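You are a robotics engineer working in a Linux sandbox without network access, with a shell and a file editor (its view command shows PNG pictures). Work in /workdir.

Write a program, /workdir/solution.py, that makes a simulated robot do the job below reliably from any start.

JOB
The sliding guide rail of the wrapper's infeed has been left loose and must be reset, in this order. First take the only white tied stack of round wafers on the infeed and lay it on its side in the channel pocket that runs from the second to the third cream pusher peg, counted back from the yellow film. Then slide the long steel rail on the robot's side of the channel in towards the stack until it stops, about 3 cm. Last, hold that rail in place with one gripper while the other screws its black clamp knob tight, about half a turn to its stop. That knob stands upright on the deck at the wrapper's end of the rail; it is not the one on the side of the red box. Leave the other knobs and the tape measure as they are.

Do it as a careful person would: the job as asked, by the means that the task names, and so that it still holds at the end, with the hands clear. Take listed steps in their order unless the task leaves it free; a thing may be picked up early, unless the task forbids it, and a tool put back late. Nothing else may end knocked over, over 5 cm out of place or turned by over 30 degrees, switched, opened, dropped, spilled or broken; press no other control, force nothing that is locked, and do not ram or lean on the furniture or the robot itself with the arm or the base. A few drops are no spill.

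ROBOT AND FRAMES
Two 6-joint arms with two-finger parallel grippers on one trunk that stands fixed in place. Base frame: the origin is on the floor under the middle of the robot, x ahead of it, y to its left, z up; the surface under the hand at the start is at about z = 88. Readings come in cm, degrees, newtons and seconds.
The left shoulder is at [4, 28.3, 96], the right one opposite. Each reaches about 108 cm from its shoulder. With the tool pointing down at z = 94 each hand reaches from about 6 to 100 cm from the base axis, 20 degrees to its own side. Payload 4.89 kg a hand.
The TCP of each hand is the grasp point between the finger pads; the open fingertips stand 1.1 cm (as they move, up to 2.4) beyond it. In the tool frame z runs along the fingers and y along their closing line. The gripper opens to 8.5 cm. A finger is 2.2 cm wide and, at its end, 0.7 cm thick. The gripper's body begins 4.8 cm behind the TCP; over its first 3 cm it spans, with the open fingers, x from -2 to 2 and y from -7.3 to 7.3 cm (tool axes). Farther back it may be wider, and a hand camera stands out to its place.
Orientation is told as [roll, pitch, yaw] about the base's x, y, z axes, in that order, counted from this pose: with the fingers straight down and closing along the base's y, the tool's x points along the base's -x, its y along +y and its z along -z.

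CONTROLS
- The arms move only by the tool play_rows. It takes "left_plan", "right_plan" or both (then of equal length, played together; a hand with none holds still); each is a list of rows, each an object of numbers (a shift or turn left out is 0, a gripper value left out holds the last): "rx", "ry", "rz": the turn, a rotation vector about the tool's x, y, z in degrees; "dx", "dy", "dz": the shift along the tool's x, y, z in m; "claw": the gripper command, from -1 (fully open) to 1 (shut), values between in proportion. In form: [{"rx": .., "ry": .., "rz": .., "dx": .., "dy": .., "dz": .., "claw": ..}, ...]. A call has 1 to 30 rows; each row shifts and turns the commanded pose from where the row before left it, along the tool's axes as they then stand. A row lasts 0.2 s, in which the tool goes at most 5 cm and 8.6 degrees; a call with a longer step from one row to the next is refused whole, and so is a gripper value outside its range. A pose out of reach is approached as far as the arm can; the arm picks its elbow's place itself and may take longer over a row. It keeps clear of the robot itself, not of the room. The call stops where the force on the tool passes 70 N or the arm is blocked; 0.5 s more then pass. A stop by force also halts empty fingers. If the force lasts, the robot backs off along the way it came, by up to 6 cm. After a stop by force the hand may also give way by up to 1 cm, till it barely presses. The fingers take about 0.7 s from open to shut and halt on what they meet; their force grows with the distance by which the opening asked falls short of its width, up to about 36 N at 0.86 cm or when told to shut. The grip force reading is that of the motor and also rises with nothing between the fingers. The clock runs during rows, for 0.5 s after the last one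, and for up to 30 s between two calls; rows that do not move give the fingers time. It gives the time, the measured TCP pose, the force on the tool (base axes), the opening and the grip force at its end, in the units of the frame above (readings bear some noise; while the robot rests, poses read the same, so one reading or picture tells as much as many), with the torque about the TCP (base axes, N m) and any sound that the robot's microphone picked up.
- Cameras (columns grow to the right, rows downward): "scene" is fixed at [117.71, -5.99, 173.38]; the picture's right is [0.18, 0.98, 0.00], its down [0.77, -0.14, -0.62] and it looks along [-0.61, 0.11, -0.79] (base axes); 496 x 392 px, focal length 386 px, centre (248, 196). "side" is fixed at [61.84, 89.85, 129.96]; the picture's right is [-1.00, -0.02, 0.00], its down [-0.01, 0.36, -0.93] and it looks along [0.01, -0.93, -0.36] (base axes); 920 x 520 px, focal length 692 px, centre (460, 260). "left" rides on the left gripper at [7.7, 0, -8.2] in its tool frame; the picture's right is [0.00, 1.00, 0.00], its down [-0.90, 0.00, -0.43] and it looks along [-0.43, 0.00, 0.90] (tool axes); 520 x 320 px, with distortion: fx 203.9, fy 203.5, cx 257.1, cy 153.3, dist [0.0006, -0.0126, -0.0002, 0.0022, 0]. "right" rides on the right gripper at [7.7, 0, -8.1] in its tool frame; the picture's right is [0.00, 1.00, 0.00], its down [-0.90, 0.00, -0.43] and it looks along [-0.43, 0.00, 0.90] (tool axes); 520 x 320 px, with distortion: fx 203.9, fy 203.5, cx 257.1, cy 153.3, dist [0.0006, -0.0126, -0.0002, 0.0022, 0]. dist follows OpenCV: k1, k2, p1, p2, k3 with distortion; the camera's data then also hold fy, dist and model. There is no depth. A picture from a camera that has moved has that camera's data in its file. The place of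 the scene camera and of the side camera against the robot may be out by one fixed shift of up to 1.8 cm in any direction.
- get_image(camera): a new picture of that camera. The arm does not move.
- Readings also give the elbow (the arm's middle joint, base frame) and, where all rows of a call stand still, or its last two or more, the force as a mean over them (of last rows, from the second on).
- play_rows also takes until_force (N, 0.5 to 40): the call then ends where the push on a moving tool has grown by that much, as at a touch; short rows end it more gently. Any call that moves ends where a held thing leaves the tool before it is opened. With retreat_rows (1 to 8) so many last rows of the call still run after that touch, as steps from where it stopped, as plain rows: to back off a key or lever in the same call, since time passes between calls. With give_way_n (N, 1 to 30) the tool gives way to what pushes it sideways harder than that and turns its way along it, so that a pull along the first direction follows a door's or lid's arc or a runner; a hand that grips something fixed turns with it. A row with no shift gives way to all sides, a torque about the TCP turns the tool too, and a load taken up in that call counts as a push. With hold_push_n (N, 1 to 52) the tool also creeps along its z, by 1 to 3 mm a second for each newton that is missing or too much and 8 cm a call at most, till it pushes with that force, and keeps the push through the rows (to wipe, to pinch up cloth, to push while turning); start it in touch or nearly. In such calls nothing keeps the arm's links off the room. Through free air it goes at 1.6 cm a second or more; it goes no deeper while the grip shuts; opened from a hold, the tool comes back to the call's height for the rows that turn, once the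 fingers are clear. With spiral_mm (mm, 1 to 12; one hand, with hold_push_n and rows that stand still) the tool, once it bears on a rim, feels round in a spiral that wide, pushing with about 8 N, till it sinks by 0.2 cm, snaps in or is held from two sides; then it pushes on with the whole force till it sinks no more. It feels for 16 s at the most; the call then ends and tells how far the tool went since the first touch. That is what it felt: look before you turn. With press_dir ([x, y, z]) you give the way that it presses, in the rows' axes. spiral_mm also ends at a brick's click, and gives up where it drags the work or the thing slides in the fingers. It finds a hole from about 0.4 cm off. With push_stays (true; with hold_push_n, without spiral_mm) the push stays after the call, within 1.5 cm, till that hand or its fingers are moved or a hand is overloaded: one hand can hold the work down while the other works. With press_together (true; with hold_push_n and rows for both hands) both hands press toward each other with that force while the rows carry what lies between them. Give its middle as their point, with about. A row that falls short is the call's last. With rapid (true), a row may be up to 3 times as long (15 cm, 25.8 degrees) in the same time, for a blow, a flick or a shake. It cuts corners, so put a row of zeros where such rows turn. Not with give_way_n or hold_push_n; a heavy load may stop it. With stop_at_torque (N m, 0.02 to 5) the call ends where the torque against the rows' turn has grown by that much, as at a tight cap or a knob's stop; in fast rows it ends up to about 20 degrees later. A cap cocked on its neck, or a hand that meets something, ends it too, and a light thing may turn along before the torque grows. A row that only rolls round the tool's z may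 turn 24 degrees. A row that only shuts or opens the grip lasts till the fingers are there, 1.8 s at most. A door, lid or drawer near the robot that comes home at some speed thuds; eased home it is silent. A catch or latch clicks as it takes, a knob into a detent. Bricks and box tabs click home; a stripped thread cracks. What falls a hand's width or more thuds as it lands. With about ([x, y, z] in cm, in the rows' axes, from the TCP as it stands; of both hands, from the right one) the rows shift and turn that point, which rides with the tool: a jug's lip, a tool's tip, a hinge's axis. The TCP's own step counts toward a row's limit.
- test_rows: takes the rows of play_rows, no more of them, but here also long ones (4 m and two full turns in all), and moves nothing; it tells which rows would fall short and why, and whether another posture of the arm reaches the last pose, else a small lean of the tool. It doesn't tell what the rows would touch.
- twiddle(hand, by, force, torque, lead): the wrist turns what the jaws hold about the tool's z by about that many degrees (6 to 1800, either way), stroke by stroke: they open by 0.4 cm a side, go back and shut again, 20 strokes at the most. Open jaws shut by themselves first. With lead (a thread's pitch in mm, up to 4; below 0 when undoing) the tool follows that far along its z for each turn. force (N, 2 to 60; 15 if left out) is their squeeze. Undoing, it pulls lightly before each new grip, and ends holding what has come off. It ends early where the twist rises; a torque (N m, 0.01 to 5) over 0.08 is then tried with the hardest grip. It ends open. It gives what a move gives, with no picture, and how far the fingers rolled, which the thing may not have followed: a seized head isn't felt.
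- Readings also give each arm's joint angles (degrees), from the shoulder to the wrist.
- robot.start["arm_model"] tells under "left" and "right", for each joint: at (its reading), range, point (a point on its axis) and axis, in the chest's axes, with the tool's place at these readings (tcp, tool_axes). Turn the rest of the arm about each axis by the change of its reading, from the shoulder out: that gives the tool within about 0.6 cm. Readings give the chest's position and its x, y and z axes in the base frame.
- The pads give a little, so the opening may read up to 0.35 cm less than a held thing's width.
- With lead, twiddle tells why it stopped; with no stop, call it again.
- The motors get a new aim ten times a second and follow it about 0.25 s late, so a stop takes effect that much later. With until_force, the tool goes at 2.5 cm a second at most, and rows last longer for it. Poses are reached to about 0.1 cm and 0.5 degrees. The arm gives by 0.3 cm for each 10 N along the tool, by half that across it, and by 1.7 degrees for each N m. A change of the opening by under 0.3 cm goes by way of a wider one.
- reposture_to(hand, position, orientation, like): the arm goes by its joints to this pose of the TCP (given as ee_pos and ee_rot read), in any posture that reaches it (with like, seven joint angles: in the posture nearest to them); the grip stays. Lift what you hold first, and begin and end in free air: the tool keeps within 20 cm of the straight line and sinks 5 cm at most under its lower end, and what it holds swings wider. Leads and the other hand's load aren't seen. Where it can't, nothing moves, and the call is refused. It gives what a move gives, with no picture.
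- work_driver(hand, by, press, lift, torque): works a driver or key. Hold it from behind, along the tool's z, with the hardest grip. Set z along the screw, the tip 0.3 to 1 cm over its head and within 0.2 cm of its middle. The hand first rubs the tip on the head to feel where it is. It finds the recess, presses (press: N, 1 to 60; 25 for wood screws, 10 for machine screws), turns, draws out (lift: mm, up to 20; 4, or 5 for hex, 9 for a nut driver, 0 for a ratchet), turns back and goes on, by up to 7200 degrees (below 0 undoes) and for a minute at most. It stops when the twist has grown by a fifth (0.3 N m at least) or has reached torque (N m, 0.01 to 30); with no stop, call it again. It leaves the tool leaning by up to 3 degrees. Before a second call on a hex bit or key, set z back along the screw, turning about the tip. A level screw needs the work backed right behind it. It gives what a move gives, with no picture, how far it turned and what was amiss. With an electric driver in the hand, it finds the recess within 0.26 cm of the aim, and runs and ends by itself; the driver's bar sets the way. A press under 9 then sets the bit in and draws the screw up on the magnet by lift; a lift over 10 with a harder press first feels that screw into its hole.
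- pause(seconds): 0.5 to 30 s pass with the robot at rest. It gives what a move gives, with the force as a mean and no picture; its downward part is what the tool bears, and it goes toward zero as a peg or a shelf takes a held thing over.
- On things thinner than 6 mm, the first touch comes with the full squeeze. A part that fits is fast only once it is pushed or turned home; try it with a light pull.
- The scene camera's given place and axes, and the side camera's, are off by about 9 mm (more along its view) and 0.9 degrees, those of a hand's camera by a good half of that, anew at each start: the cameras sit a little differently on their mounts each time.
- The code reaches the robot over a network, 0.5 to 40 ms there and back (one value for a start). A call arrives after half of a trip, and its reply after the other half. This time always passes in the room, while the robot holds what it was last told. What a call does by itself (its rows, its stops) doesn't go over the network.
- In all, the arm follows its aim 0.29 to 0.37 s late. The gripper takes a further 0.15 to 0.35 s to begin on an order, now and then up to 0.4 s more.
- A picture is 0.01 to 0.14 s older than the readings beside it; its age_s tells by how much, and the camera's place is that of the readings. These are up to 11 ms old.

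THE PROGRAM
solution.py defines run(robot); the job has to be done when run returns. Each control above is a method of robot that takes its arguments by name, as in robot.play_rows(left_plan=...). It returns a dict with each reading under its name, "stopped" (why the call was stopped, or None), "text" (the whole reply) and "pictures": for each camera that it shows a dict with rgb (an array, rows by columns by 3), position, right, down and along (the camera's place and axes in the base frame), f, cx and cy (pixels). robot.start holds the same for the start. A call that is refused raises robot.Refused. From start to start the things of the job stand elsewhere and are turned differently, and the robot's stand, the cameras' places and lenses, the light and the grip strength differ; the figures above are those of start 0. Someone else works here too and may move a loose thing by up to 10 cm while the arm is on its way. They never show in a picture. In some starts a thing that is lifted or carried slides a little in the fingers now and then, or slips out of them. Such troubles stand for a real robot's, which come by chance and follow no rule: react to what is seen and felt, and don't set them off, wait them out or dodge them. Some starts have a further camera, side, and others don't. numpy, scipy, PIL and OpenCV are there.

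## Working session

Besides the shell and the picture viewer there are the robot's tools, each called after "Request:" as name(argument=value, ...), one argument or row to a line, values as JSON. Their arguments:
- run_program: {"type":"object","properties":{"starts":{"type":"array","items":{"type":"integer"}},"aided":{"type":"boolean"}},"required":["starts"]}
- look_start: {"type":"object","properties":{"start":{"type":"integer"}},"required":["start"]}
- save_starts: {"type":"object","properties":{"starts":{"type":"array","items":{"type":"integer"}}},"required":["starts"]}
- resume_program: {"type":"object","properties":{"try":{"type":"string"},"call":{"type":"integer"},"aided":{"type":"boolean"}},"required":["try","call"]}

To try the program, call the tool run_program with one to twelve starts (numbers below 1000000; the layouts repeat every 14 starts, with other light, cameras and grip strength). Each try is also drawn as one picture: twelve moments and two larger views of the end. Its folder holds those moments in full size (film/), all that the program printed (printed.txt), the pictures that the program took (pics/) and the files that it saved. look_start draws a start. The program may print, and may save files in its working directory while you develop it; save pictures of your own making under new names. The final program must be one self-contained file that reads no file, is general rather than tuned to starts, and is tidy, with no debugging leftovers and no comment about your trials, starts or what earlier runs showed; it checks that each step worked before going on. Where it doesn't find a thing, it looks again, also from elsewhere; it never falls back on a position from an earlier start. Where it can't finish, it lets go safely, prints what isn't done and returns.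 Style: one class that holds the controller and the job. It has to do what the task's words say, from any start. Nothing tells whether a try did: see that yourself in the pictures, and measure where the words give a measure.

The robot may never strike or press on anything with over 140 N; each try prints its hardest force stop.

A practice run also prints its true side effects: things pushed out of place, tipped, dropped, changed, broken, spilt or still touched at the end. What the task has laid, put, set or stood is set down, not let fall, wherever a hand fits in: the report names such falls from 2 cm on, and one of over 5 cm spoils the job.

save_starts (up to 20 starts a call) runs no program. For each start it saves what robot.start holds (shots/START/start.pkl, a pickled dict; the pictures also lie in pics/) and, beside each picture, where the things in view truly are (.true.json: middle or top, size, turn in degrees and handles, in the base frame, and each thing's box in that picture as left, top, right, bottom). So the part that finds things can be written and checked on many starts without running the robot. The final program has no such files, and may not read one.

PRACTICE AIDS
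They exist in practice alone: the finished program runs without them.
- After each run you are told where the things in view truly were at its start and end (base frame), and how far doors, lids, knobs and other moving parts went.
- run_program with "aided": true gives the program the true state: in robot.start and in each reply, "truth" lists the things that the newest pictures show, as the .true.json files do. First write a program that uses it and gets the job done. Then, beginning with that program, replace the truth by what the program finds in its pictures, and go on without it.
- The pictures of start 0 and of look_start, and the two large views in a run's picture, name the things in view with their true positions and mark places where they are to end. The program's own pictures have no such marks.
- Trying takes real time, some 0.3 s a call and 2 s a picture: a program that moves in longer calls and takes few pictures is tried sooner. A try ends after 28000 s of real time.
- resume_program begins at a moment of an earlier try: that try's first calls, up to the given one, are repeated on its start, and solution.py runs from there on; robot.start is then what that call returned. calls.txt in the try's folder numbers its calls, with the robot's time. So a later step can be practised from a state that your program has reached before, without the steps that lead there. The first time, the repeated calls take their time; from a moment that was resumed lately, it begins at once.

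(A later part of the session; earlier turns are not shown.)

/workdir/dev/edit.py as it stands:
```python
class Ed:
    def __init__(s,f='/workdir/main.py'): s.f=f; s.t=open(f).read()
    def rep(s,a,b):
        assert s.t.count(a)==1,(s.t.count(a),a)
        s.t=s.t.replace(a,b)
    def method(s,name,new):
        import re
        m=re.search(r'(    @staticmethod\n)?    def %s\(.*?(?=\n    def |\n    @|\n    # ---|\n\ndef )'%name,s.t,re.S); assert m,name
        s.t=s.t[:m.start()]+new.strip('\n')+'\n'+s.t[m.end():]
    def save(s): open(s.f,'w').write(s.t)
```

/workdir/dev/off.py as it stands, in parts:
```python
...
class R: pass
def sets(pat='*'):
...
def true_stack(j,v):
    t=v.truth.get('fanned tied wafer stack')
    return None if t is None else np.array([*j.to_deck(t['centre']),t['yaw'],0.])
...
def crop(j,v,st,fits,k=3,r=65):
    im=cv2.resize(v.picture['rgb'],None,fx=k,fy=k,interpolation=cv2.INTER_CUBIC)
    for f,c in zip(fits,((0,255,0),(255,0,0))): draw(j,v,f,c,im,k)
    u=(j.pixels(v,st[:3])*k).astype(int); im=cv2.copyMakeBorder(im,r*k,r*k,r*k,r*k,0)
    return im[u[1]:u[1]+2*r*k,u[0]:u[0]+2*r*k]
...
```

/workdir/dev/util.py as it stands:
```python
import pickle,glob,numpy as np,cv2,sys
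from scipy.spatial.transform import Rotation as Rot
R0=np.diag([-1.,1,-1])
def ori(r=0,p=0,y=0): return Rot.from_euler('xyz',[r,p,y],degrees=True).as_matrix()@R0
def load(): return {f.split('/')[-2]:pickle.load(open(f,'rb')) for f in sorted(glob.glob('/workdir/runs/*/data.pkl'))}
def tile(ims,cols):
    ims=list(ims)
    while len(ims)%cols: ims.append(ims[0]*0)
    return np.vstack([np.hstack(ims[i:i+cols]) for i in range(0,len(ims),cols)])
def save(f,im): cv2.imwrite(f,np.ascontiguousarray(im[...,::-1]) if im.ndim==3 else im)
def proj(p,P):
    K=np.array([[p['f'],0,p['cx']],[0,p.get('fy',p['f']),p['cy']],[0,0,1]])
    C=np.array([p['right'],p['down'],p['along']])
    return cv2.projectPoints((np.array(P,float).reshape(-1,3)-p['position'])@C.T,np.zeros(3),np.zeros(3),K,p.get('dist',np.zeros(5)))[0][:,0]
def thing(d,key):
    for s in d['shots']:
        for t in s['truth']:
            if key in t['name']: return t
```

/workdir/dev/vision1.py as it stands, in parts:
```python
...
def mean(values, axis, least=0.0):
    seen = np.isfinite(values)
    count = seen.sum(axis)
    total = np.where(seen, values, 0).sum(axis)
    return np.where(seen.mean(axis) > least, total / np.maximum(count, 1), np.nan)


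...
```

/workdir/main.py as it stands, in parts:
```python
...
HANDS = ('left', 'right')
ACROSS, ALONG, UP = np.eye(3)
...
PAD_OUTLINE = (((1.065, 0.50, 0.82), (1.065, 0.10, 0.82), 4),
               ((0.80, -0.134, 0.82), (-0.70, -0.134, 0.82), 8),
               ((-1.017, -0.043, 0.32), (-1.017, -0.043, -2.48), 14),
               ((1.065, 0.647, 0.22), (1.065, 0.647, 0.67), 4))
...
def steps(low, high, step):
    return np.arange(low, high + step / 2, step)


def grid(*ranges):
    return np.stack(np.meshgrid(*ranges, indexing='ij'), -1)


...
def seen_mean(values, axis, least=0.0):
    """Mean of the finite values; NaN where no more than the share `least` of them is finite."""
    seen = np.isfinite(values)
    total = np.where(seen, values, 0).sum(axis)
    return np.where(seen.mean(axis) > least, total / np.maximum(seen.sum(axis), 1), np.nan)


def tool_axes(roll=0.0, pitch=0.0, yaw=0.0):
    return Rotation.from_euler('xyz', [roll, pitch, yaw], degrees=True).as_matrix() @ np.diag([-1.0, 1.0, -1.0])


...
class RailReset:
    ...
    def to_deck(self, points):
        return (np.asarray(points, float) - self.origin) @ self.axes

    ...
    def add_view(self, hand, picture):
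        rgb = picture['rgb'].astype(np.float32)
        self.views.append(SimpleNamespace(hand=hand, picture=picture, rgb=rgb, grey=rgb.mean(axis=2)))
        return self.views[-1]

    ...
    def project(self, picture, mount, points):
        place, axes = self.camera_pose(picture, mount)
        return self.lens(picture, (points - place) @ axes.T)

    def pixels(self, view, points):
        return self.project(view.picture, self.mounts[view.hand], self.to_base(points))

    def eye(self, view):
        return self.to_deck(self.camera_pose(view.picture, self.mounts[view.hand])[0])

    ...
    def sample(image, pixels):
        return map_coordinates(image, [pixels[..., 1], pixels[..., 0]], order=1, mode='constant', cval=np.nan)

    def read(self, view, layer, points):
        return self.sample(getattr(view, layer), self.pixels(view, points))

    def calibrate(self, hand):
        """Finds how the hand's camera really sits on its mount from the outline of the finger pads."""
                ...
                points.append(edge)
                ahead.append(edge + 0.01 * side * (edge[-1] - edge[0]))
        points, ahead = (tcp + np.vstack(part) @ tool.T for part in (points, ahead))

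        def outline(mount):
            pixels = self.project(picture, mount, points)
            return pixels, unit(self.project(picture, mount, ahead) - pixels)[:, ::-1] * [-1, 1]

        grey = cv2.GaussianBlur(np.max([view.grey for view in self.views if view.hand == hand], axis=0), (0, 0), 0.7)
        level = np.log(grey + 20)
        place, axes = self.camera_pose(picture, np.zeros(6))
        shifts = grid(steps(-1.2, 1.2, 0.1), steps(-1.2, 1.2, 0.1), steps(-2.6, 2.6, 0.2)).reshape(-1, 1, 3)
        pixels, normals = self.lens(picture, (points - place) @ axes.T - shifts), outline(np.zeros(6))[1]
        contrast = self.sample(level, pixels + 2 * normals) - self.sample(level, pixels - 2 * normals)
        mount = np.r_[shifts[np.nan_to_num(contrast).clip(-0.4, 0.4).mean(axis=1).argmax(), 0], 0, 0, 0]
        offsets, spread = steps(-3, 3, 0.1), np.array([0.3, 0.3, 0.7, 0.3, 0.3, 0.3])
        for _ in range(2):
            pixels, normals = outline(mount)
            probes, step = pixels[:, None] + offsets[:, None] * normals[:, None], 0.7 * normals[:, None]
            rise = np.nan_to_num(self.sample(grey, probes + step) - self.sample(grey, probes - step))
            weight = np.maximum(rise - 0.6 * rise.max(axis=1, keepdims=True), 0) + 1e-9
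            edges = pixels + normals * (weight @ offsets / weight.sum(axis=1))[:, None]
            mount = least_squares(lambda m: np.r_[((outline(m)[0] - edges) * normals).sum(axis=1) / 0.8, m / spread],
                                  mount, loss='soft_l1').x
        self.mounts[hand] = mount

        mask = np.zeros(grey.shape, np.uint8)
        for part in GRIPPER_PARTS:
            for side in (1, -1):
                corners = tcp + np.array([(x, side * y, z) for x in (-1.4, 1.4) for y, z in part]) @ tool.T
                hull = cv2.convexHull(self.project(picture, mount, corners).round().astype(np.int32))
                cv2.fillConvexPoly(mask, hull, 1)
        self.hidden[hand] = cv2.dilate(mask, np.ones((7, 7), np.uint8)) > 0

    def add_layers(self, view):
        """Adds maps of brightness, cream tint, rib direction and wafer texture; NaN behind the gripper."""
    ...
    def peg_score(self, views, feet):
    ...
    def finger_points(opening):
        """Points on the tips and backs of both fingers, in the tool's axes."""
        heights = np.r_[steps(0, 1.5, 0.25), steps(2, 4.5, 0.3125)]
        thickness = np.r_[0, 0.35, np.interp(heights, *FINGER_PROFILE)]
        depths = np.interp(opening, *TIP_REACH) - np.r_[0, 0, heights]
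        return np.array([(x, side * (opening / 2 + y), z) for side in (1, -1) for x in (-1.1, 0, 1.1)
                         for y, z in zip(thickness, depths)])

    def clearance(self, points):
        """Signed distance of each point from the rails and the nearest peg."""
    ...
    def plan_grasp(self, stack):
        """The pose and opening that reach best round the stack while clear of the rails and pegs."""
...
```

View /tmp/m.png

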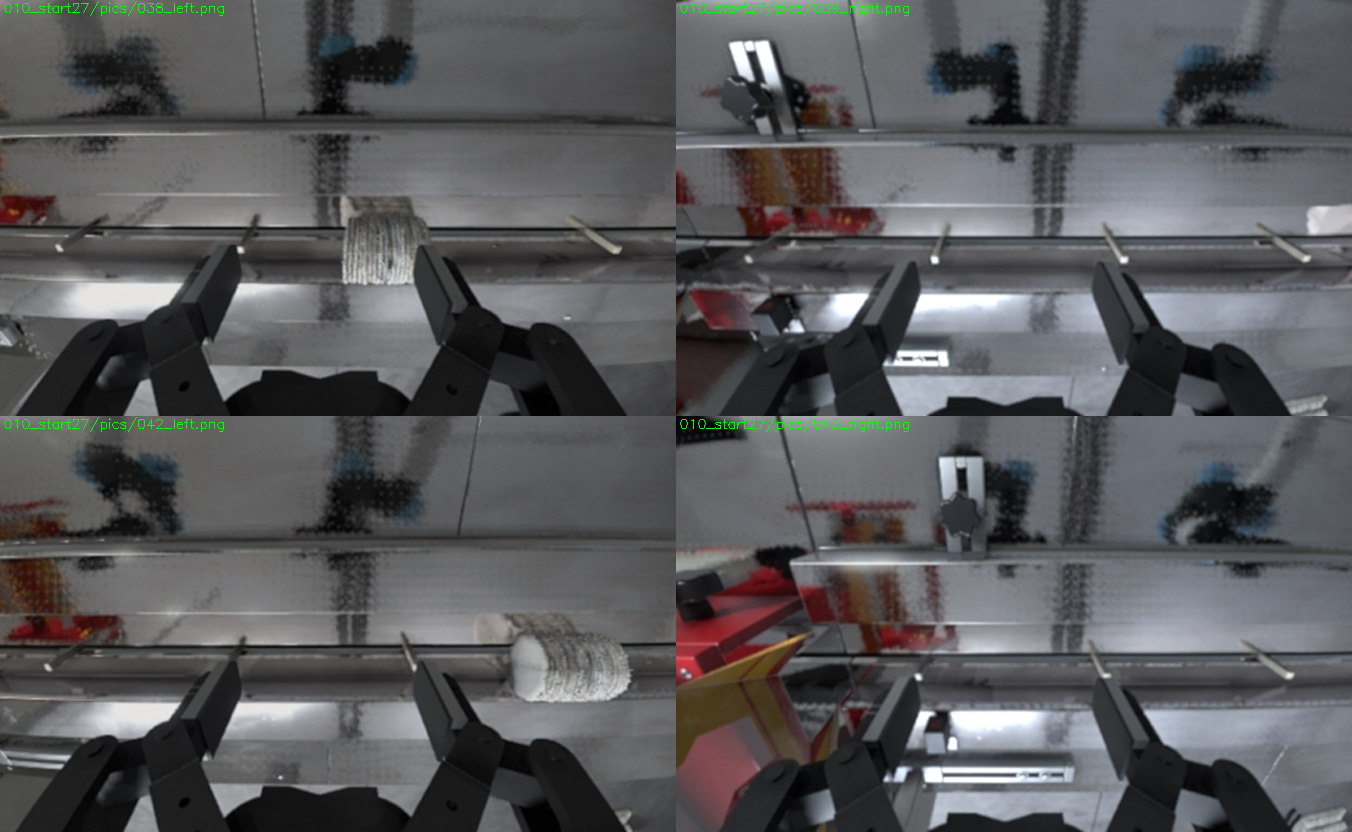

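```bash
cd /workdir && cat > dev/mkdata.py <<'E'
"""Collects all logged runs with calibrated mounts into dev/all.pkl (light form)."""
import sys; sys.path.insert(0,'/workdir/dev')
from off import *
import os
from multiprocessing import Pool
def one(p):
    for n,j,vs in sets(p):
        return dict(n=n,xc=j.xc,yk=j.yk,mounts=j.mounts,hidden=j.hidden,shots=[dict(hand=v.hand,pic=v.picture,tag=v.tag,truth=v.truth) for v in vs])
if __name__=='__main__':
    old=pickle.load(open('/workdir/dev/all.pkl','rb')) if os.path.exists('/workdir/dev/all.pkl') else []
    have={o['n'] for o in old}
    todo=[f.split('/')[-2] for f in sorted(glob.glob('/workdir/runs/*/data2.pkl')) if f.split('/')[-2] not in have]
    with Pool(os.cpu_count()) as P: new=[x for x in P.map(one,todo) if x]
    pickle.dump(old+new,open('/workdir/dev/all.pkl','wb')); print(len(old),len(new))
E
cat >> dev/off.py <<'E'
_ALL=None
def alldata():
    global _ALL
    if _ALL is None: _ALL=pickle.load(open('/workdir/dev/all.pkl','rb'))
    return _ALL
_R=None
def job_for(d,cls=None):
    global _R
    if _R is None: _R=R(); _R.start=pickle.load(open('/workdir/shots/0/start.pkl','rb'))
    j=(cls or RailReset)(_R); j.xc,j.yk=d['xc'],d['yk']; j.mounts=dict(d['mounts']); j.hidden=dict(d['hidden'])
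    j.origin=np.array([j.xc,0,88.]); j.film=j.yk-18; j.pegs=j.yk-6+21.5*np.arange(8); j.rail_edge=-7.0; j.pocket=j.yk+26.3
    return j
def view_of(j,s,fx=None):
    pic=s['pic'] if fx is None else dict(s['pic'],rgb=fx(s['pic']['rgb']))
    v=j.add_layers(j.add_view(s['hand'],pic)); v.tag=s['tag']; v.truth=s['truth']; return v
def degrade(blur=0,gain=1,noise=0,cast=(1,1,1),seed=0):
    def fx(im):
        x=im.astype(np.float32)
        if blur: x=cv2.GaussianBlur(x,(0,0),blur)
        x=x*gain*np.array(cast)+np.random.default_rng(seed).normal(0,noise+1e-6,x.shape)
        return x.clip(0,255).round().astype(np.uint8)
    return fx
E
nproc; time python dev/mkdata.py; cat > /tmp/s.py <<'E'
import sys; sys.path.insert(0,'/workdir/dev')
from off import *
seen=set()
for d in alldata():
    st=d['n'].split('start')[1]
    if st in seen: continue
    seen.add(st)
    j=job_for(d); S=[s for s in d['shots'] if s['tag'].endswith('survey/look')][:4]
    vs=[view_of(j,s) for s in S]
    xs=steps(-3,4,.1); pts=grid(xs,steps(-45,55,1.),[0.])[:,:,0]
    L=np.hstack([j.read(v,'level',pts) for v in vs])
    dark=np.minimum(L[:-24],L[24:]+.2)-L[6:-18]; sc=np.nan_to_num(seen_mean(dark.clip(-.2,.9),1,.15))
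    ys=steps(j.film+2,j.film+130,.1); ps=np.nan_to_num(j.peg_score(vs,ys[:,None]*ALONG))
    pk=[ps[abs(ys-p)<.4].max() for p in j.pegs[:5]]; off=ps[abs((ys-j.pegs[0]+10.75)%21.5-10.75)>1.5]
    print(d['n'][4:].ljust(8),'slot %.2f@%.1f'%(sc.max(),xs[sc.argmax()]),'pegs',np.array(pk),'bg %.2f'%off.max(),'grey',[int(np.median(v.grey)) for v in vs[:2]], 'prof',seen_mean(L,1)[14:50:3]-seen_mean(L,1)[14])
E
python /tmp/s.py
```

```text
2
0 28
start0   slot 0.42@-1.2 pegs [0.59 0.48 0.57 0.55 0.2 ] bg 0.05 grey [124, 123] prof [ 0.   -0.01 -0.14 -0.52 -0.57 -0.44 -0.4  -0.35 -0.25 -0.2  -0.24 -0.24]
start4   slot 0.38@-1.1 pegs [0.57 0.59 0.65 0.54 0.58] bg 0.40 grey [101, 80] prof [ 0.    0.01 -0.05 -0.38 -0.63 -0.56 -0.48 -0.42 -0.33 -0.28 -0.28 -0.31]
start10  slot 0.44@-1.1 pegs [0.4  0.65 0.67 0.68 0.71] bg 0.19 grey [92, 75] prof [ 0.   -0.   -0.08 -0.53 -0.78 -0.6  -0.5  -0.44 -0.38 -0.4  -0.44 -0.47]
start11  slot 0.52@-1.0 pegs [0.45 0.49 0.39 0.62 0.29] bg 0.14 grey [107, 95] prof [ 0.    0.03  0.   -0.27 -0.6  -0.53 -0.3  -0.21 -0.09 -0.   -0.01 -0.06]
start12  slot 0.61@-1.2 pegs [0.37 0.5  0.54 0.43 0.61] bg 0.16 grey [121, 101] prof [ 0.    0.02 -0.19 -0.66 -0.68 -0.39 -0.28 -0.12  0.    0.   -0.06 -0.11]
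start13  slot 0.64@-1.1 pegs [0.48 0.57 0.7  0.64 0.24] bg 0.11 grey [97, 82] prof [ 0.    0.03 -0.05 -0.43 -0.77 -0.49 -0.29 -0.18  0.    0.06  0.04  0.01]
start15  slot 0.11@-1.1 pegs [0.59 0.42 0.78 0.53 0.48] bg 0.20 grey [113, 110] prof [ 0.   -0.03 -0.15 -0.33 -0.41 -0.4  -0.38 -0.36 -0.37 -0.38 -0.4  -0.41]
start16  slot 0.29@-1.0 pegs [0.65 0.58 0.72 0.63 0.08] bg 0.32 grey [94, 70] prof [ 0.    0.   -0.03 -0.23 -0.5  -0.49 -0.41 -0.34 -0.27 -0.23 -0.25 -0.26]
start17  slot 0.14@-1.2 pegs [0.37 0.5  0.65 0.46 0.28] bg 0.25 grey [123, 103] prof [ 0.   -0.06 -0.2  -0.35 -0.41 -0.36 -0.34 -0.32 -0.28 -0.29 -0.3  -0.31]
start19  slot 0.50@-1.5 pegs [0.2  0.28 0.48 0.64 0.53] bg 0.14 grey [98, 93] prof [ 0.   -0.15 -0.57 -0.67 -0.55 -0.5  -0.39 -0.21 -0.2  -0.22 -0.23 -0.24]
start8   slot 0.48@-1.3 pegs [0.47 0.51 0.57 0.51 0.58] bg 0.10 grey [113, 105] prof [ 0.    0.   -0.27 -0.7  -0.58 -0.38 -0.34 -0.26 -0.16 -0.21 -0.25 -0.27]
start9   slot 0.37@-1.3 pegs [0.29 0.48 0.66 0.49 0.55] bg 0.13 grey [113, 92] prof [ 0.   -0.03 -0.35 -0.65 -0.6  -0.5  -0.47 -0.4  -0.34 -0.35 -0.38 -0.41]
start20  slot 0.75@-1.1 pegs [0.46 0.78 0.75 0.7  0.18] bg 0.15 grey [120, 109] prof [ 0.    0.01 -0.   -0.79 -1.18 -0.71 -0.23 -0.18  0.06  0.1   0.07 -0.  ]
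start21  slot 0.75@-1.0 pegs [0.65 0.74 0.66 0.6  0.16] bg 0.24 grey [123, 108] prof [ 0.    0.02 -0.02 -0.63 -1.19 -0.94 -0.37 -0.24 -0.06  0.08  0.08 -0.03]
start22  slot 0.71@-1.0 pegs [0.34 0.72 0.67 0.66 0.71] bg 0.18 grey [114, 95] prof [ 0.    0.01  0.05 -0.26 -0.99 -0.92 -0.32 -0.18 -0.03  0.1   0.12  0.07]
start23  slot 0.77@-1.1 pegs [0.65 0.79 0.63 0.66 0.74] bg 0.17 grey [117, 86] prof [ 0.    0.02 -0.01 -0.63 -1.31 -0.94 -0.33 -0.24 -0.07  0.06  0.04 -0.08]
start24  slot 0.46@-1.2 pegs [0.56 0.67 0.55 0.31 0.45] bg 0.37 grey [127, 118] prof [ 0.   -0.05 -0.12 -0.53 -0.84 -0.63 -0.27 -0.17  0.01  0.07  0.04 -0.08]
start25  slot 0.76@-1.0 pegs [0.63 0.67 0.64 0.57 0.27] bg 0.15 grey [105, 95] prof [ 0.    0.01  0.02 -0.4  -1.17 -1.13 -0.52 -0.3  -0.13  0.06  0.09 -0.02]
start26  slot 0.71@-1.2 pegs [0.39 0.65 0.54 0.51 0.6 ] bg 0.47 grey [101, 92] prof [ 0.    0.01 -0.1  -0.79 -1.12 -0.67 -0.28 -0.18  0.04  0.08  0.02 -0.09]
start27  slot 0.39@-1.2 pegs [-0.    0.51  0.11  0.28  0.1 ] bg 0.20 grey [103, 101] prof [ 0.   -0.01 -0.19 -0.54 -0.63 -0.39 -0.3  -0.26 -0.2  -0.13 -0.09 -0.09]
start28  slot 0.75@-1.0 pegs [0.49 0.87 0.79 0.75 0.12] bg 0.23 grey [92, 88] prof [ 0.    0.    0.04 -0.84 -1.45 -1.15 -0.29 -0.28 -0.    0.08  0.09  0.01]
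start29  slot 0.74@-1.1 pegs [0.   0.89 0.8  0.71 0.73] bg 0.34 grey [87, 84] prof [ 0.    0.    0.03 -0.68 -1.19 -0.92 -0.25 -0.19  0.01  0.11  0.1  -0.01]
real	0m23.248s
user	0m36.375s
sys	0m5.983s
```

```bash
cd /workdir && cat > /tmp/s.py <<'E'
import sys; sys.path.insert(0,'/workdir/dev')
from off import *
ims=[]
for d in alldata():
    if d['n'][:3] in('009','010'): print(d['n'],*[d['mounts'][h] for h in HANDS])
    if d['n'] in ('010_start27',):
        j=job_for(d); S=[s for s in d['shots'] if s['tag'].endswith('survey/look')][:4]
        for s in S:
            v=view_of(j,s); k=1.5
            im=cv2.resize((v.picture['rgb']*1.5).clip(0,255).astype(np.uint8),None,fx=k,fy=k,interpolation=cv2.INTER_CUBIC)
            for p in j.pegs[:5]:
                for z in (0,3.8): cv2.circle(im,tuple(((j.pixels(v,np.array([0,p,z]))+.5)*k).astype(int)),2,(0,255,0),-1)
            for y in steps(-60,60,6):
              for x,z in ((-.7,0),(-7,4.5),(-13.5,4.5),(4.1,4.5)): cv2.circle(im,tuple(((j.pixels(v,np.array([x,y,z]))+.5)*k).astype(int)),1,(255,0,0),-1)
            c=cv2.findContours(j.hidden[v.hand].astype(np.uint8),0,1)[0]
            cv2.polylines(im,[(x*k).astype(np.int32) for x in c],True,(255,255,0),1)
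            ims.append(im)
cv2.imwrite('/tmp/m.png',np.vstack([np.hstack(ims[:2]),np.hstack(ims[2:])])[...,::-1])
E
python /tmp/s.py
```

```text
009_start10 [ 0.25 -0.62  0.13 -0.24  0.14 -0.73] [ 0.14  0.35  0.24  0.   -0.    0.25]
009_start11 [-0.15 -0.   -0.8   0.07  0.11 -0.  ] [-0.1  -0.28  0.13 -0.14  0.13 -0.12]
009_start13 [-0.33 -0.07  0.3  -0.08 -0.09 -0.07] [ 0.28  0.19 -0.13  0.03 -0.08  0.37]
009_start15 [ 0.44  0.51 -0.29 -0.1  -0.09  0.36] [ 0.21 -0.06 -0.68 -0.01 -0.25 -0.48]
009_start16 [-0.55  0.36  0.62  0.09 -0.11 -0.31] [0.23 0.33 0.08 0.05 0.03 0.36]
009_start17 [-0.13  0.12 -0.81  0.05 -0.21 -0.2 ] [-0.06  0.32  0.73  0.03 -0.31 -0.52]
010_start20 [ 0.01  0.35  0.64  0.12 -0.33 -1.3 ] [ 0.16 -0.07  0.7  -0.08 -0.11 -0.05]
010_start21 [ 0.63 -0.11  0.13 -0.09 -0.23 -0.43] [-0.29 -0.02 -0.06 -0.12 -0.2  -0.42]
010_start22 [-1.13  0.77  0.29  0.05  0.13 -0.2 ] [-0.38 -0.09 -0.38 -0.05 -0.02 -0.02]
010_start23 [ 0.03  0.33 -0.55  0.07 -0.13  0.09] [-0.28 -0.39 -0.86 -0.1  -0.03 -0.14]
010_start24 [ 0.47 -0.45  0.29 -0.1   0.02 -1.21] [-0.43  0.15 -0.    0.04 -0.06 -0.22]
010_start25 [-0.63  0.05  0.93 -0.14 -0.07 -0.62] [ 0.32 -0.06 -0.21 -0.09 -0.15 -0.04]
010_start26 [ 0.9   0.66 -0.75  0.05  0.    0.38] [ 0.47 -0.49  0.12 -0.03 -0.01 -0.7 ]
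010_start27 [ 0.37 -0.01 -1.11  0.12 -0.13 -0.3 ] [ 0.35 -0.72 -0.88 -0.11  0.07 -1.81]
010_start28 [ 0.57  0.13  0.7   0.01 -0.11 -0.21] [-0.39  0.57 -0.22  0.14 -0.09 -0.14]
010_start29 [ 0.12  0.08  0.03  0.07 -0.13  0.22] [-0.24  0.35  1.45  0.12 -0.27 -0.57]
```

View /tmp/m.png

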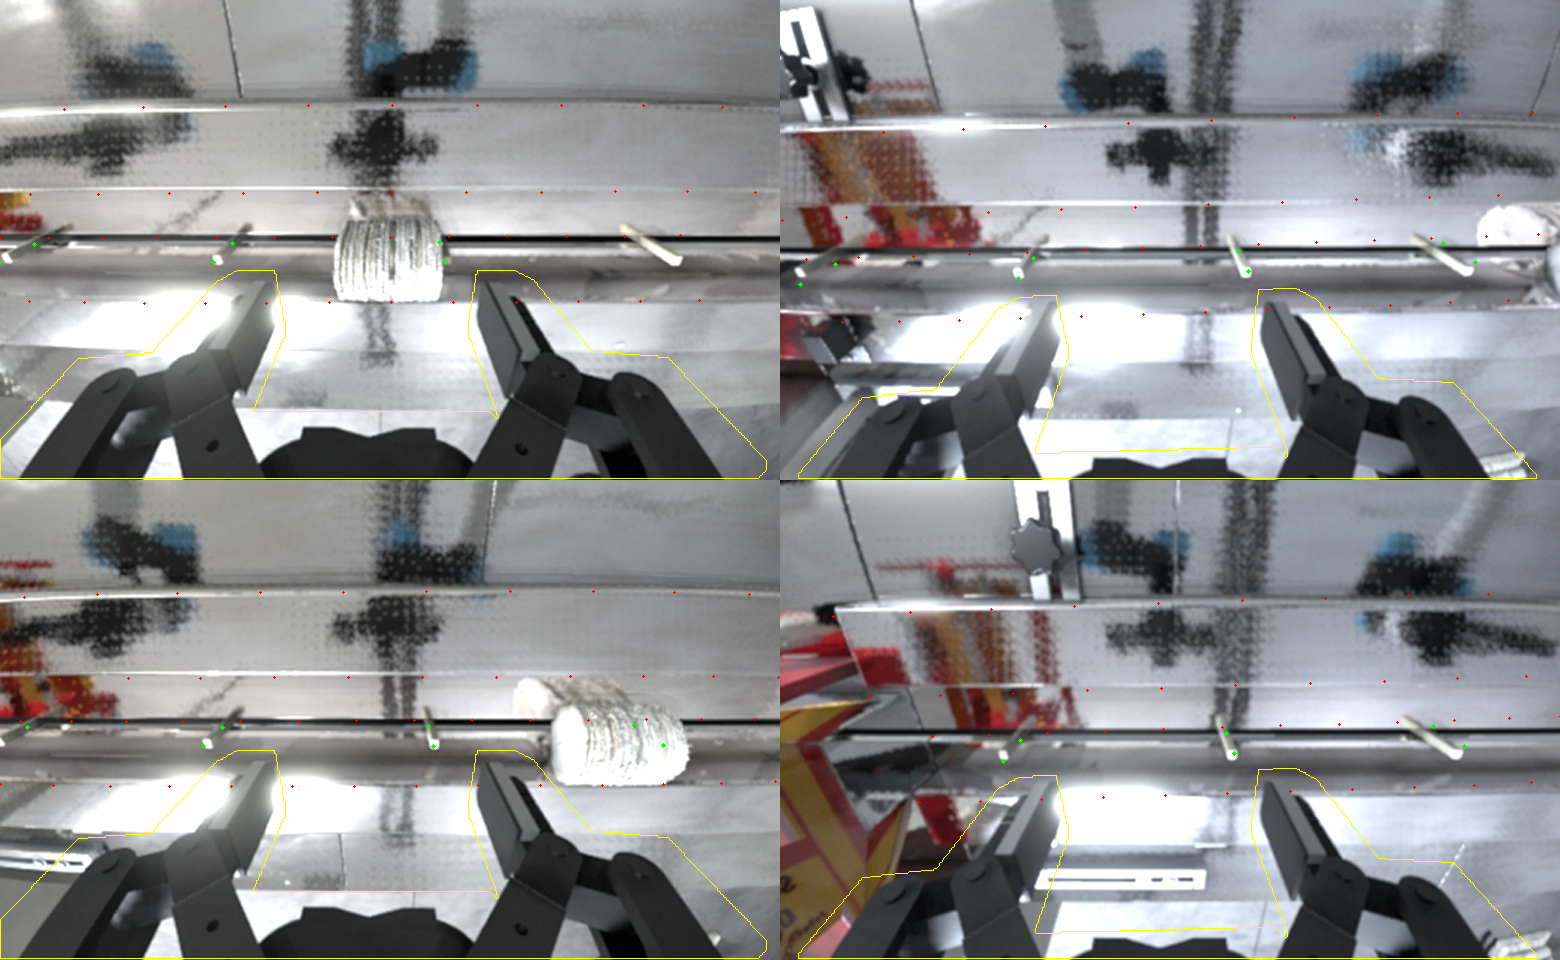

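```bash
cd /workdir && cat > /tmp/s.py <<'E'
import sys; sys.path.insert(0,'/workdir/dev')
from off import *
ims=[]
for n,j,vs in list(sets('010_start27'))+list(sets('010_start2[04]')):
    h='right' if '27' in n else 'left'
    st=j.robot.start; pic=st['pictures'][h]; tcp=st[h+'_ee_pos']; tool=tool_axes(*st[h+'_ee_rot'])
    print(n,st[h+'_grip_width'],st[h+'_ee_rot'],pic['dist'],pic['cx'],pic['cy'],pic['f'],pic['fy'],(np.array([pic['right'],pic['down'],pic['along']])@tool).round(4).tolist())
    pts=np.vstack([(np.linspace(a,b,c)+ALONG*st[h+'_grip_width']/2)*[1,s,1] for a,b,c in PAD_OUTLINE for s in (1,-1)])
    px=j.project(pic,j.mounts[h],tcp+pts@tool.T)
    g=np.max([v.grey for v in j.views if v.hand==h and (not hasattr(v,'tag') or 'survey' in v.tag)],axis=0)
    k=5; im=cv2.cvtColor(cv2.resize((255*(g/255)**.6).astype(np.uint8),None,fx=k,fy=k,interpolation=cv2.INTER_CUBIC),cv2.COLOR_GRAY2BGR)
    for p in px: cv2.circle(im,tuple(((p+.5)*k).astype(int)),2,(0,0,255),-1)
    y0=int(px[:,1].min()-12)*k; x0=int(px[:,0].mean()-130)*k
    ims.append(im[y0:y0+85*k,x0:x0+260*k])
cv2.imwrite('/tmp/m.png',np.vstack(ims))
E
python /tmp/s.py
```

```text
010_start27 8.55 [0.0, 0.0, 0.0] [ 0.   -0.01 -0.    0.    0.  ] 257.1 153.3 203.9 203.5 [[0.0014, 1.0, 0.0], [-0.9028, 0.0012, -0.43], [-0.43, 0.0006, 0.9028]]
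010_start20 8.53 [0.0, 0.0, 0.0] [ 0.   -0.01 -0.    0.    0.  ] 257.1 153.3 203.9 203.5 [[-0.0011, 1.0, -0.0002], [-0.9023, -0.0011, -0.4311], [-0.4311, -0.0004, 0.9023]]
010_start24 8.55 [0.0, 0.0, 0.0] [ 0.   -0.01 -0.    0.    0.  ] 257.1 153.3 203.9 203.5 [[0.0009, 1.0, 0.0007], [-0.9022, 0.0011, -0.4313], [-0.4313, -0.0003, 0.9022]]
```

View /tmp/m.png

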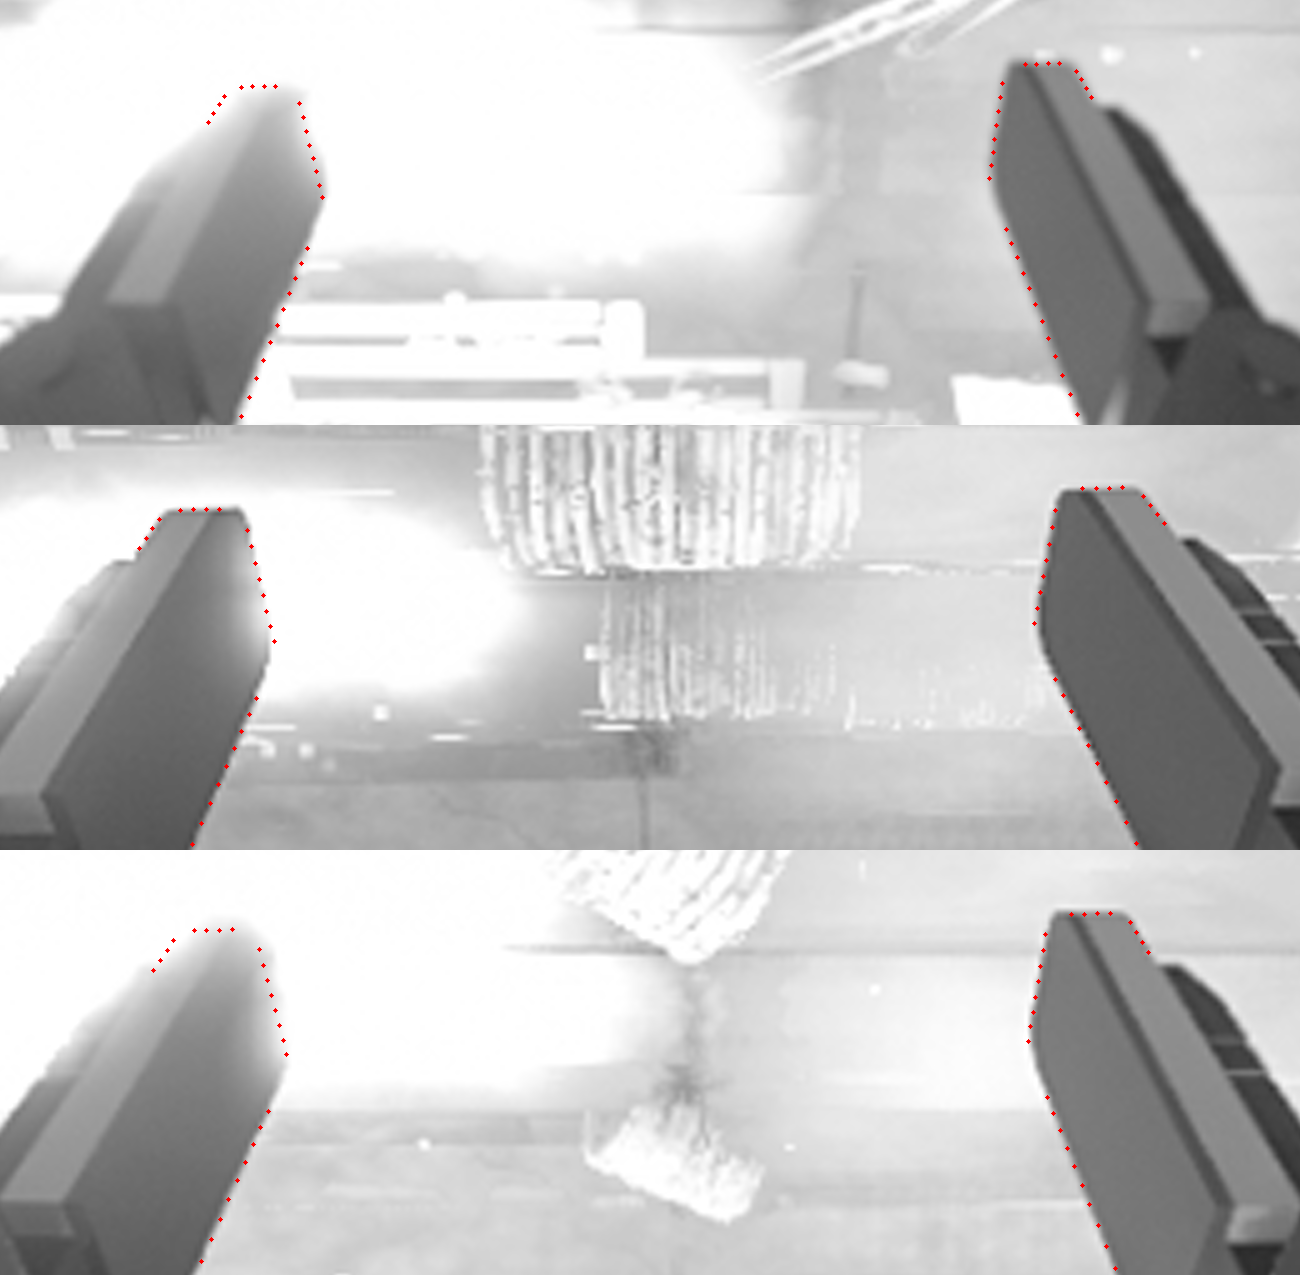

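```bash
cd /workdir && cp main.py /tmp/main_old.py && python - <<'E'
import sys; sys.path.insert(0,'dev')
from edit import Ed
e=Ed()
e.rep('''        grey = cv2.GaussianBlur(np.max([view.grey for view in self.views if view.hand == hand], axis=0), (0, 0), 0.7)
        level = np.log(grey + 20)
''','''        greys = [cv2.GaussianBlur(view.grey, (0, 0), 0.7) for view in self.views if view.hand == hand]
        level = np.log(np.mean(greys, axis=0) + 20)
''')
e.rep('''            rise = np.nan_to_num(self.sample(grey, probes + step) - self.sample(grey, probes - step))
''','''            outer, inner = np.nan_to_num([[self.sample(grey, probes + k * step) for grey in greys] for k in (1, -1)])
            glare = outer.max(axis=2, keepdims=True) > 0.9 * np.max(greys)
            rise = np.where(glare, 0.02, 1) * (outer - inner)
            rise = rise.sum(axis=0)
''')
e.rep("mask = np.zeros(grey.shape, np.uint8)","mask = np.zeros(level.shape, np.uint8)")
e.save()
E
cat > dev/evcal.py <<'E'
import sys; sys.path.insert(0,'/workdir/dev')
from off import *
import importlib.util
def resid(j,vs):
    out=[]
    for v in vs:
        y0=j.eye(v)[1]; xs=steps(-2.5,1,.05); r=[]
        for a,b in ((-24,-8),(8,24)):
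            L=j.read(v,'level',grid(xs,steps(y0+a,y0+b,.5),[0.])[:,:,0]); e=np.nanmedian(np.diff(L,axis=0),axis=1)
            w=np.maximum(.5*np.nanmin(e)-np.nan_to_num(e),0); r.append(w@(xs[:-1]+.025)/w.sum()+.7)
        ys=steps(-1.5,1.5,.05); d=[]
        for p in j.pegs[abs(j.pegs-y0)<25]:
            if p<j.pegs[3]+1:
                s=np.nan_to_num(j.peg_score([v],(p+ys)[:,None]*ALONG+np.mean(r)*ACROSS))
                if s.max()>.3: w=np.maximum(s-.7*s.max(),0); d.append(w@ys/w.sum())
        out.append([np.mean(r),np.degrees((r[1]-r[0])/32),np.mean(d) if d else np.nan])
    return np.nanmean(out,0)
if __name__=='__main__':
    mods=[]
    for f in sys.argv[1:]:
        sp=importlib.util.spec_from_file_location('m',f); m=importlib.util.module_from_spec(sp); sp.loader.exec_module(m); mods.append(m)
    A=[]
    for f in sorted(glob.glob('/workdir/runs/*/data2.pkl')):
        n=f.split('/')[-2]
        if n<'009': continue
        dd=[d for d in alldata() if d['n']==n]
        if not dd: continue
        d=dd[0]; st=pickle.load(open(f,'rb'))['start']; row=[]
        for m in mods:
            j=job_for(d,m.RailReset); j.robot=R(); j.robot.start=st
            for h in HANDS: j.add_view(h,st['pictures'][h])
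            S=[s for s in d['shots'] if 'survey' in s['tag']]; S=S[:[i for i,s in enumerate(S) if s['tag'].endswith('survey/look')][3]+1]
            vs=[j.add_view(s['hand'],s['pic']) for s in S]
            for h in HANDS: j.calibrate(h)
            vs=[j.add_layers(v) for v in vs[-4:]]
            row.append([resid(j,[v for v in vs if v.hand==h]) for h in HANDS])
        A.append(row); print(n,*[np.array(r).ravel() for r in row])
    A=np.array(A); print('mean',np.nanmean(A,(0,2)),'\nstd',np.nanstd(A,(0,2)),'\nmax',np.nanmax(abs(A),(0,2)))
E
python dev/evcal.py /tmp/main_old.py main.py 2>&1 | grep -v -i warn | grep -v 'nanmed\|nanmean'
```

```text
009_start10 [-0.02  0.43  0.15 -0.02  0.24 -0.03] [ 0.06  0.06  0.15 -0.03  0.21 -0.06]
009_start11 [-0.04  0.23  0.41  0.2   0.28  0.15] [-0.04 -0.03  0.25  0.2   0.1   0.13]
009_start13 [-0.01  0.37  0.01  0.06  0.35 -0.09] [ 0.01  0.3   0.02  0.04  0.34 -0.1 ]
009_start15 [0.14 0.03 0.06 0.04 0.12 0.1 ] [ 0.1  -0.    0.07  0.02  0.01  0.06]
009_start16 [-0.02  0.17  0.03  0.05  0.09 -0.02] [-0.06  0.16  0.02  0.04  0.1  -0.02]
009_start17 [-0.11  0.12  0.13 -0.    0.21 -0.06] [-0.11  0.02  0.1  -0.03  0.23 -0.18]
010_start20 [-0.11  0.18  0.04  0.03  0.14 -0.04] [-0.1   0.02 -0.02  0.03  0.12 -0.05]
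010_start21 [-0.12  0.2  -0.01  0.11  0.44  0.05] [-0.06 -0.16 -0.    0.13  0.29 -0.02]
010_start22 [0.13 0.23 0.4  0.03 0.36 0.25] [0.13 0.22 0.34 0.03 0.24 0.18]
010_start23 [-0.12  0.06  0.17  0.1   0.33  0.09] [-0.11 -0.02  0.11  0.11  0.29  0.08]
010_start24 [-0.14  1.34  0.16 -0.07  0.32  0.15] [-0.02  0.15  0.09 -0.1   0.35  0.1 ]
010_start25 [ 0.04  0.45  0.07  0.18  0.3  -0.01] [ 0.07  0.3   0.08  0.18  0.1  -0.05]
010_start26 [-0.05  0.17 -0.14 -0.16  0.46  0.06] [-0.06  0.26 -0.16 -0.13  0.08  0.09]
010_start27 [-0.15  0.53  0.37  0.05  1.73 -0.16] [-0.17  0.12  0.24  0.14  0.31 -0.11]
010_start28 [-0.04 -0.05  0.06  0.02 -0.02 -0.02] [-0.04 -0.11  0.04 -0.01  0.05 -0.05]
010_start29 [-0.09  0.09 -0.04  0.01  0.1  -0.09] [-0.08  0.2  -0.05 -0.03  0.13 -0.11]
mean [[-0.    0.31  0.07]
 [ 0.    0.14  0.04]] 
std [[0.09 0.35 0.14]
 [0.09 0.13 0.12]] 
max [[0.2  1.73 0.41]
 [0.2  0.35 0.34]]
```

```bash
cd /workdir && rm dev/all.pkl && python dev/mkdata.py && cat > /tmp/s.py <<'E'
import sys; sys.path.insert(0,'/workdir/dev')
from off import *
rows=[]
for d in alldata():
    if d['n'] in ['010_start%d'%k for k in (20,22,23,21,24,26,29)]:
        j=job_for(d); S=d['shots'][-4:]; r=[]
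        for s in S:
            v=view_of(j,s); t=true_stack(j,v)
            r.append(crop(j,v,t,[],k=2,r=56) if t is not None else np.zeros((224,224,3),np.uint8))
        rows.append(np.vstack(r))
cv2.imwrite('/tmp/m.png',np.hstack(rows)[...,::-1])
E
python /tmp/s.py
```

```text
0 28
```

View /tmp/m.png

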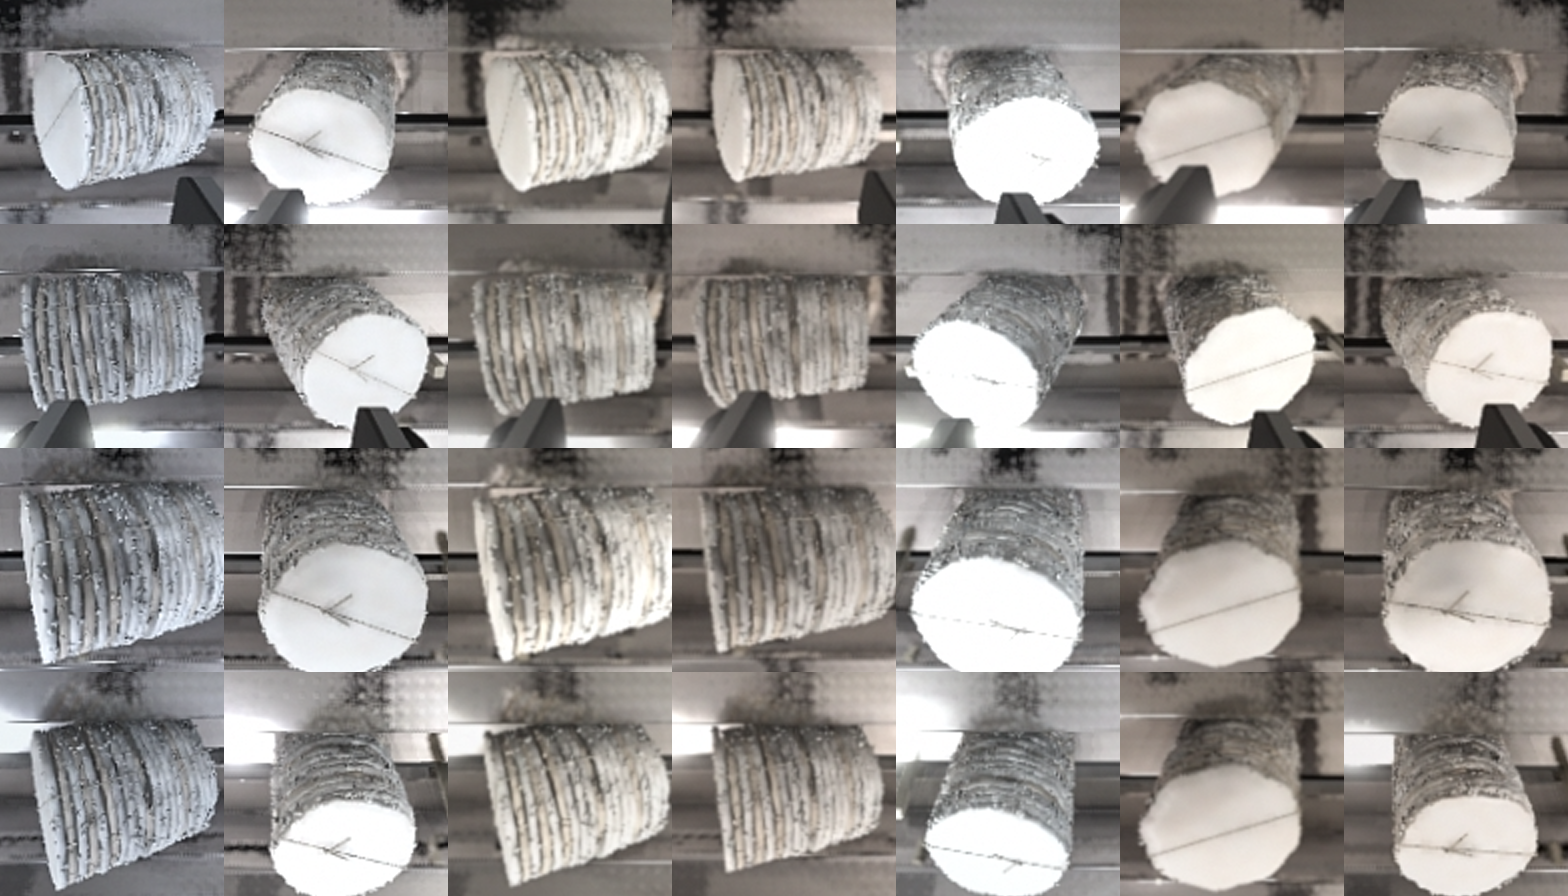

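```bash
cd /workdir
cat > /tmp/s.py <<'E'
import sys; sys.path.insert(0,'/workdir/dev')
from off import *
d=[d for d in alldata() if d['n']=='010_start25'][0]; j=job_for(d); j.origin=np.array([75.09,0,88]); j.rail_edge=-7.1
s=np.array([73.4-75.09,33.7,3.7,81,0]); (p,t),o=j.plan_grasp(s)
F=j.finger_points(o); print(p,o,j.clearance(p+F@t.T).reshape(2,-1).min(1))
j.origin=np.array([75.,0,88]); j.rail_edge=-7
for P in ([73.72,32.61,93.91],[73.75,32.58,94.2]):
    Q=j.to_deck(P)+F@tool_axes(11.8,.3,81).T; c=j.clearance(Q); print(c.reshape(2,-1).min(1),Q[c.argmin()])
E
python /tmp/s.py; grep -h 'pick_stack/approach/feel/move ' runs/00[789]*/log.txt | grep -c stopped; grep -h 'pick_stack/approach/feel/move ' runs/00[789]*/log.txt | wc -l; grep -A1 stopped runs/010_start25/log.txt | cut -c150-420
```

```text
[-1.79 32.7   4.  ] 8.5 [0.12 0.07]
[ 1.46 -0.07] [ 4.19 32.85  4.43]
[1.74 0.22] [ 4.22 32.82  4.72]
13
57
stopped in row 4 (left hand): the force on the tool changed by as much as was asked; the commanded pose now lies on the row's line, as far along as the tool got 
rque: [0.01, -0.05, 0.01] | left_grip_width: 8.48 | left_gripper_force: 0.1 | left_joint angles: [-2.6, 35.5, 0.0, 70.8, 94.6, 92.1, 78.5] | left_elbow: [30.72, 42.53, 130.58] | right_ee_pos: [47.0, -33.01, 106.99] | right_ee_rot: [-0.2, -0.2, -0.2] | right_contact_force
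```

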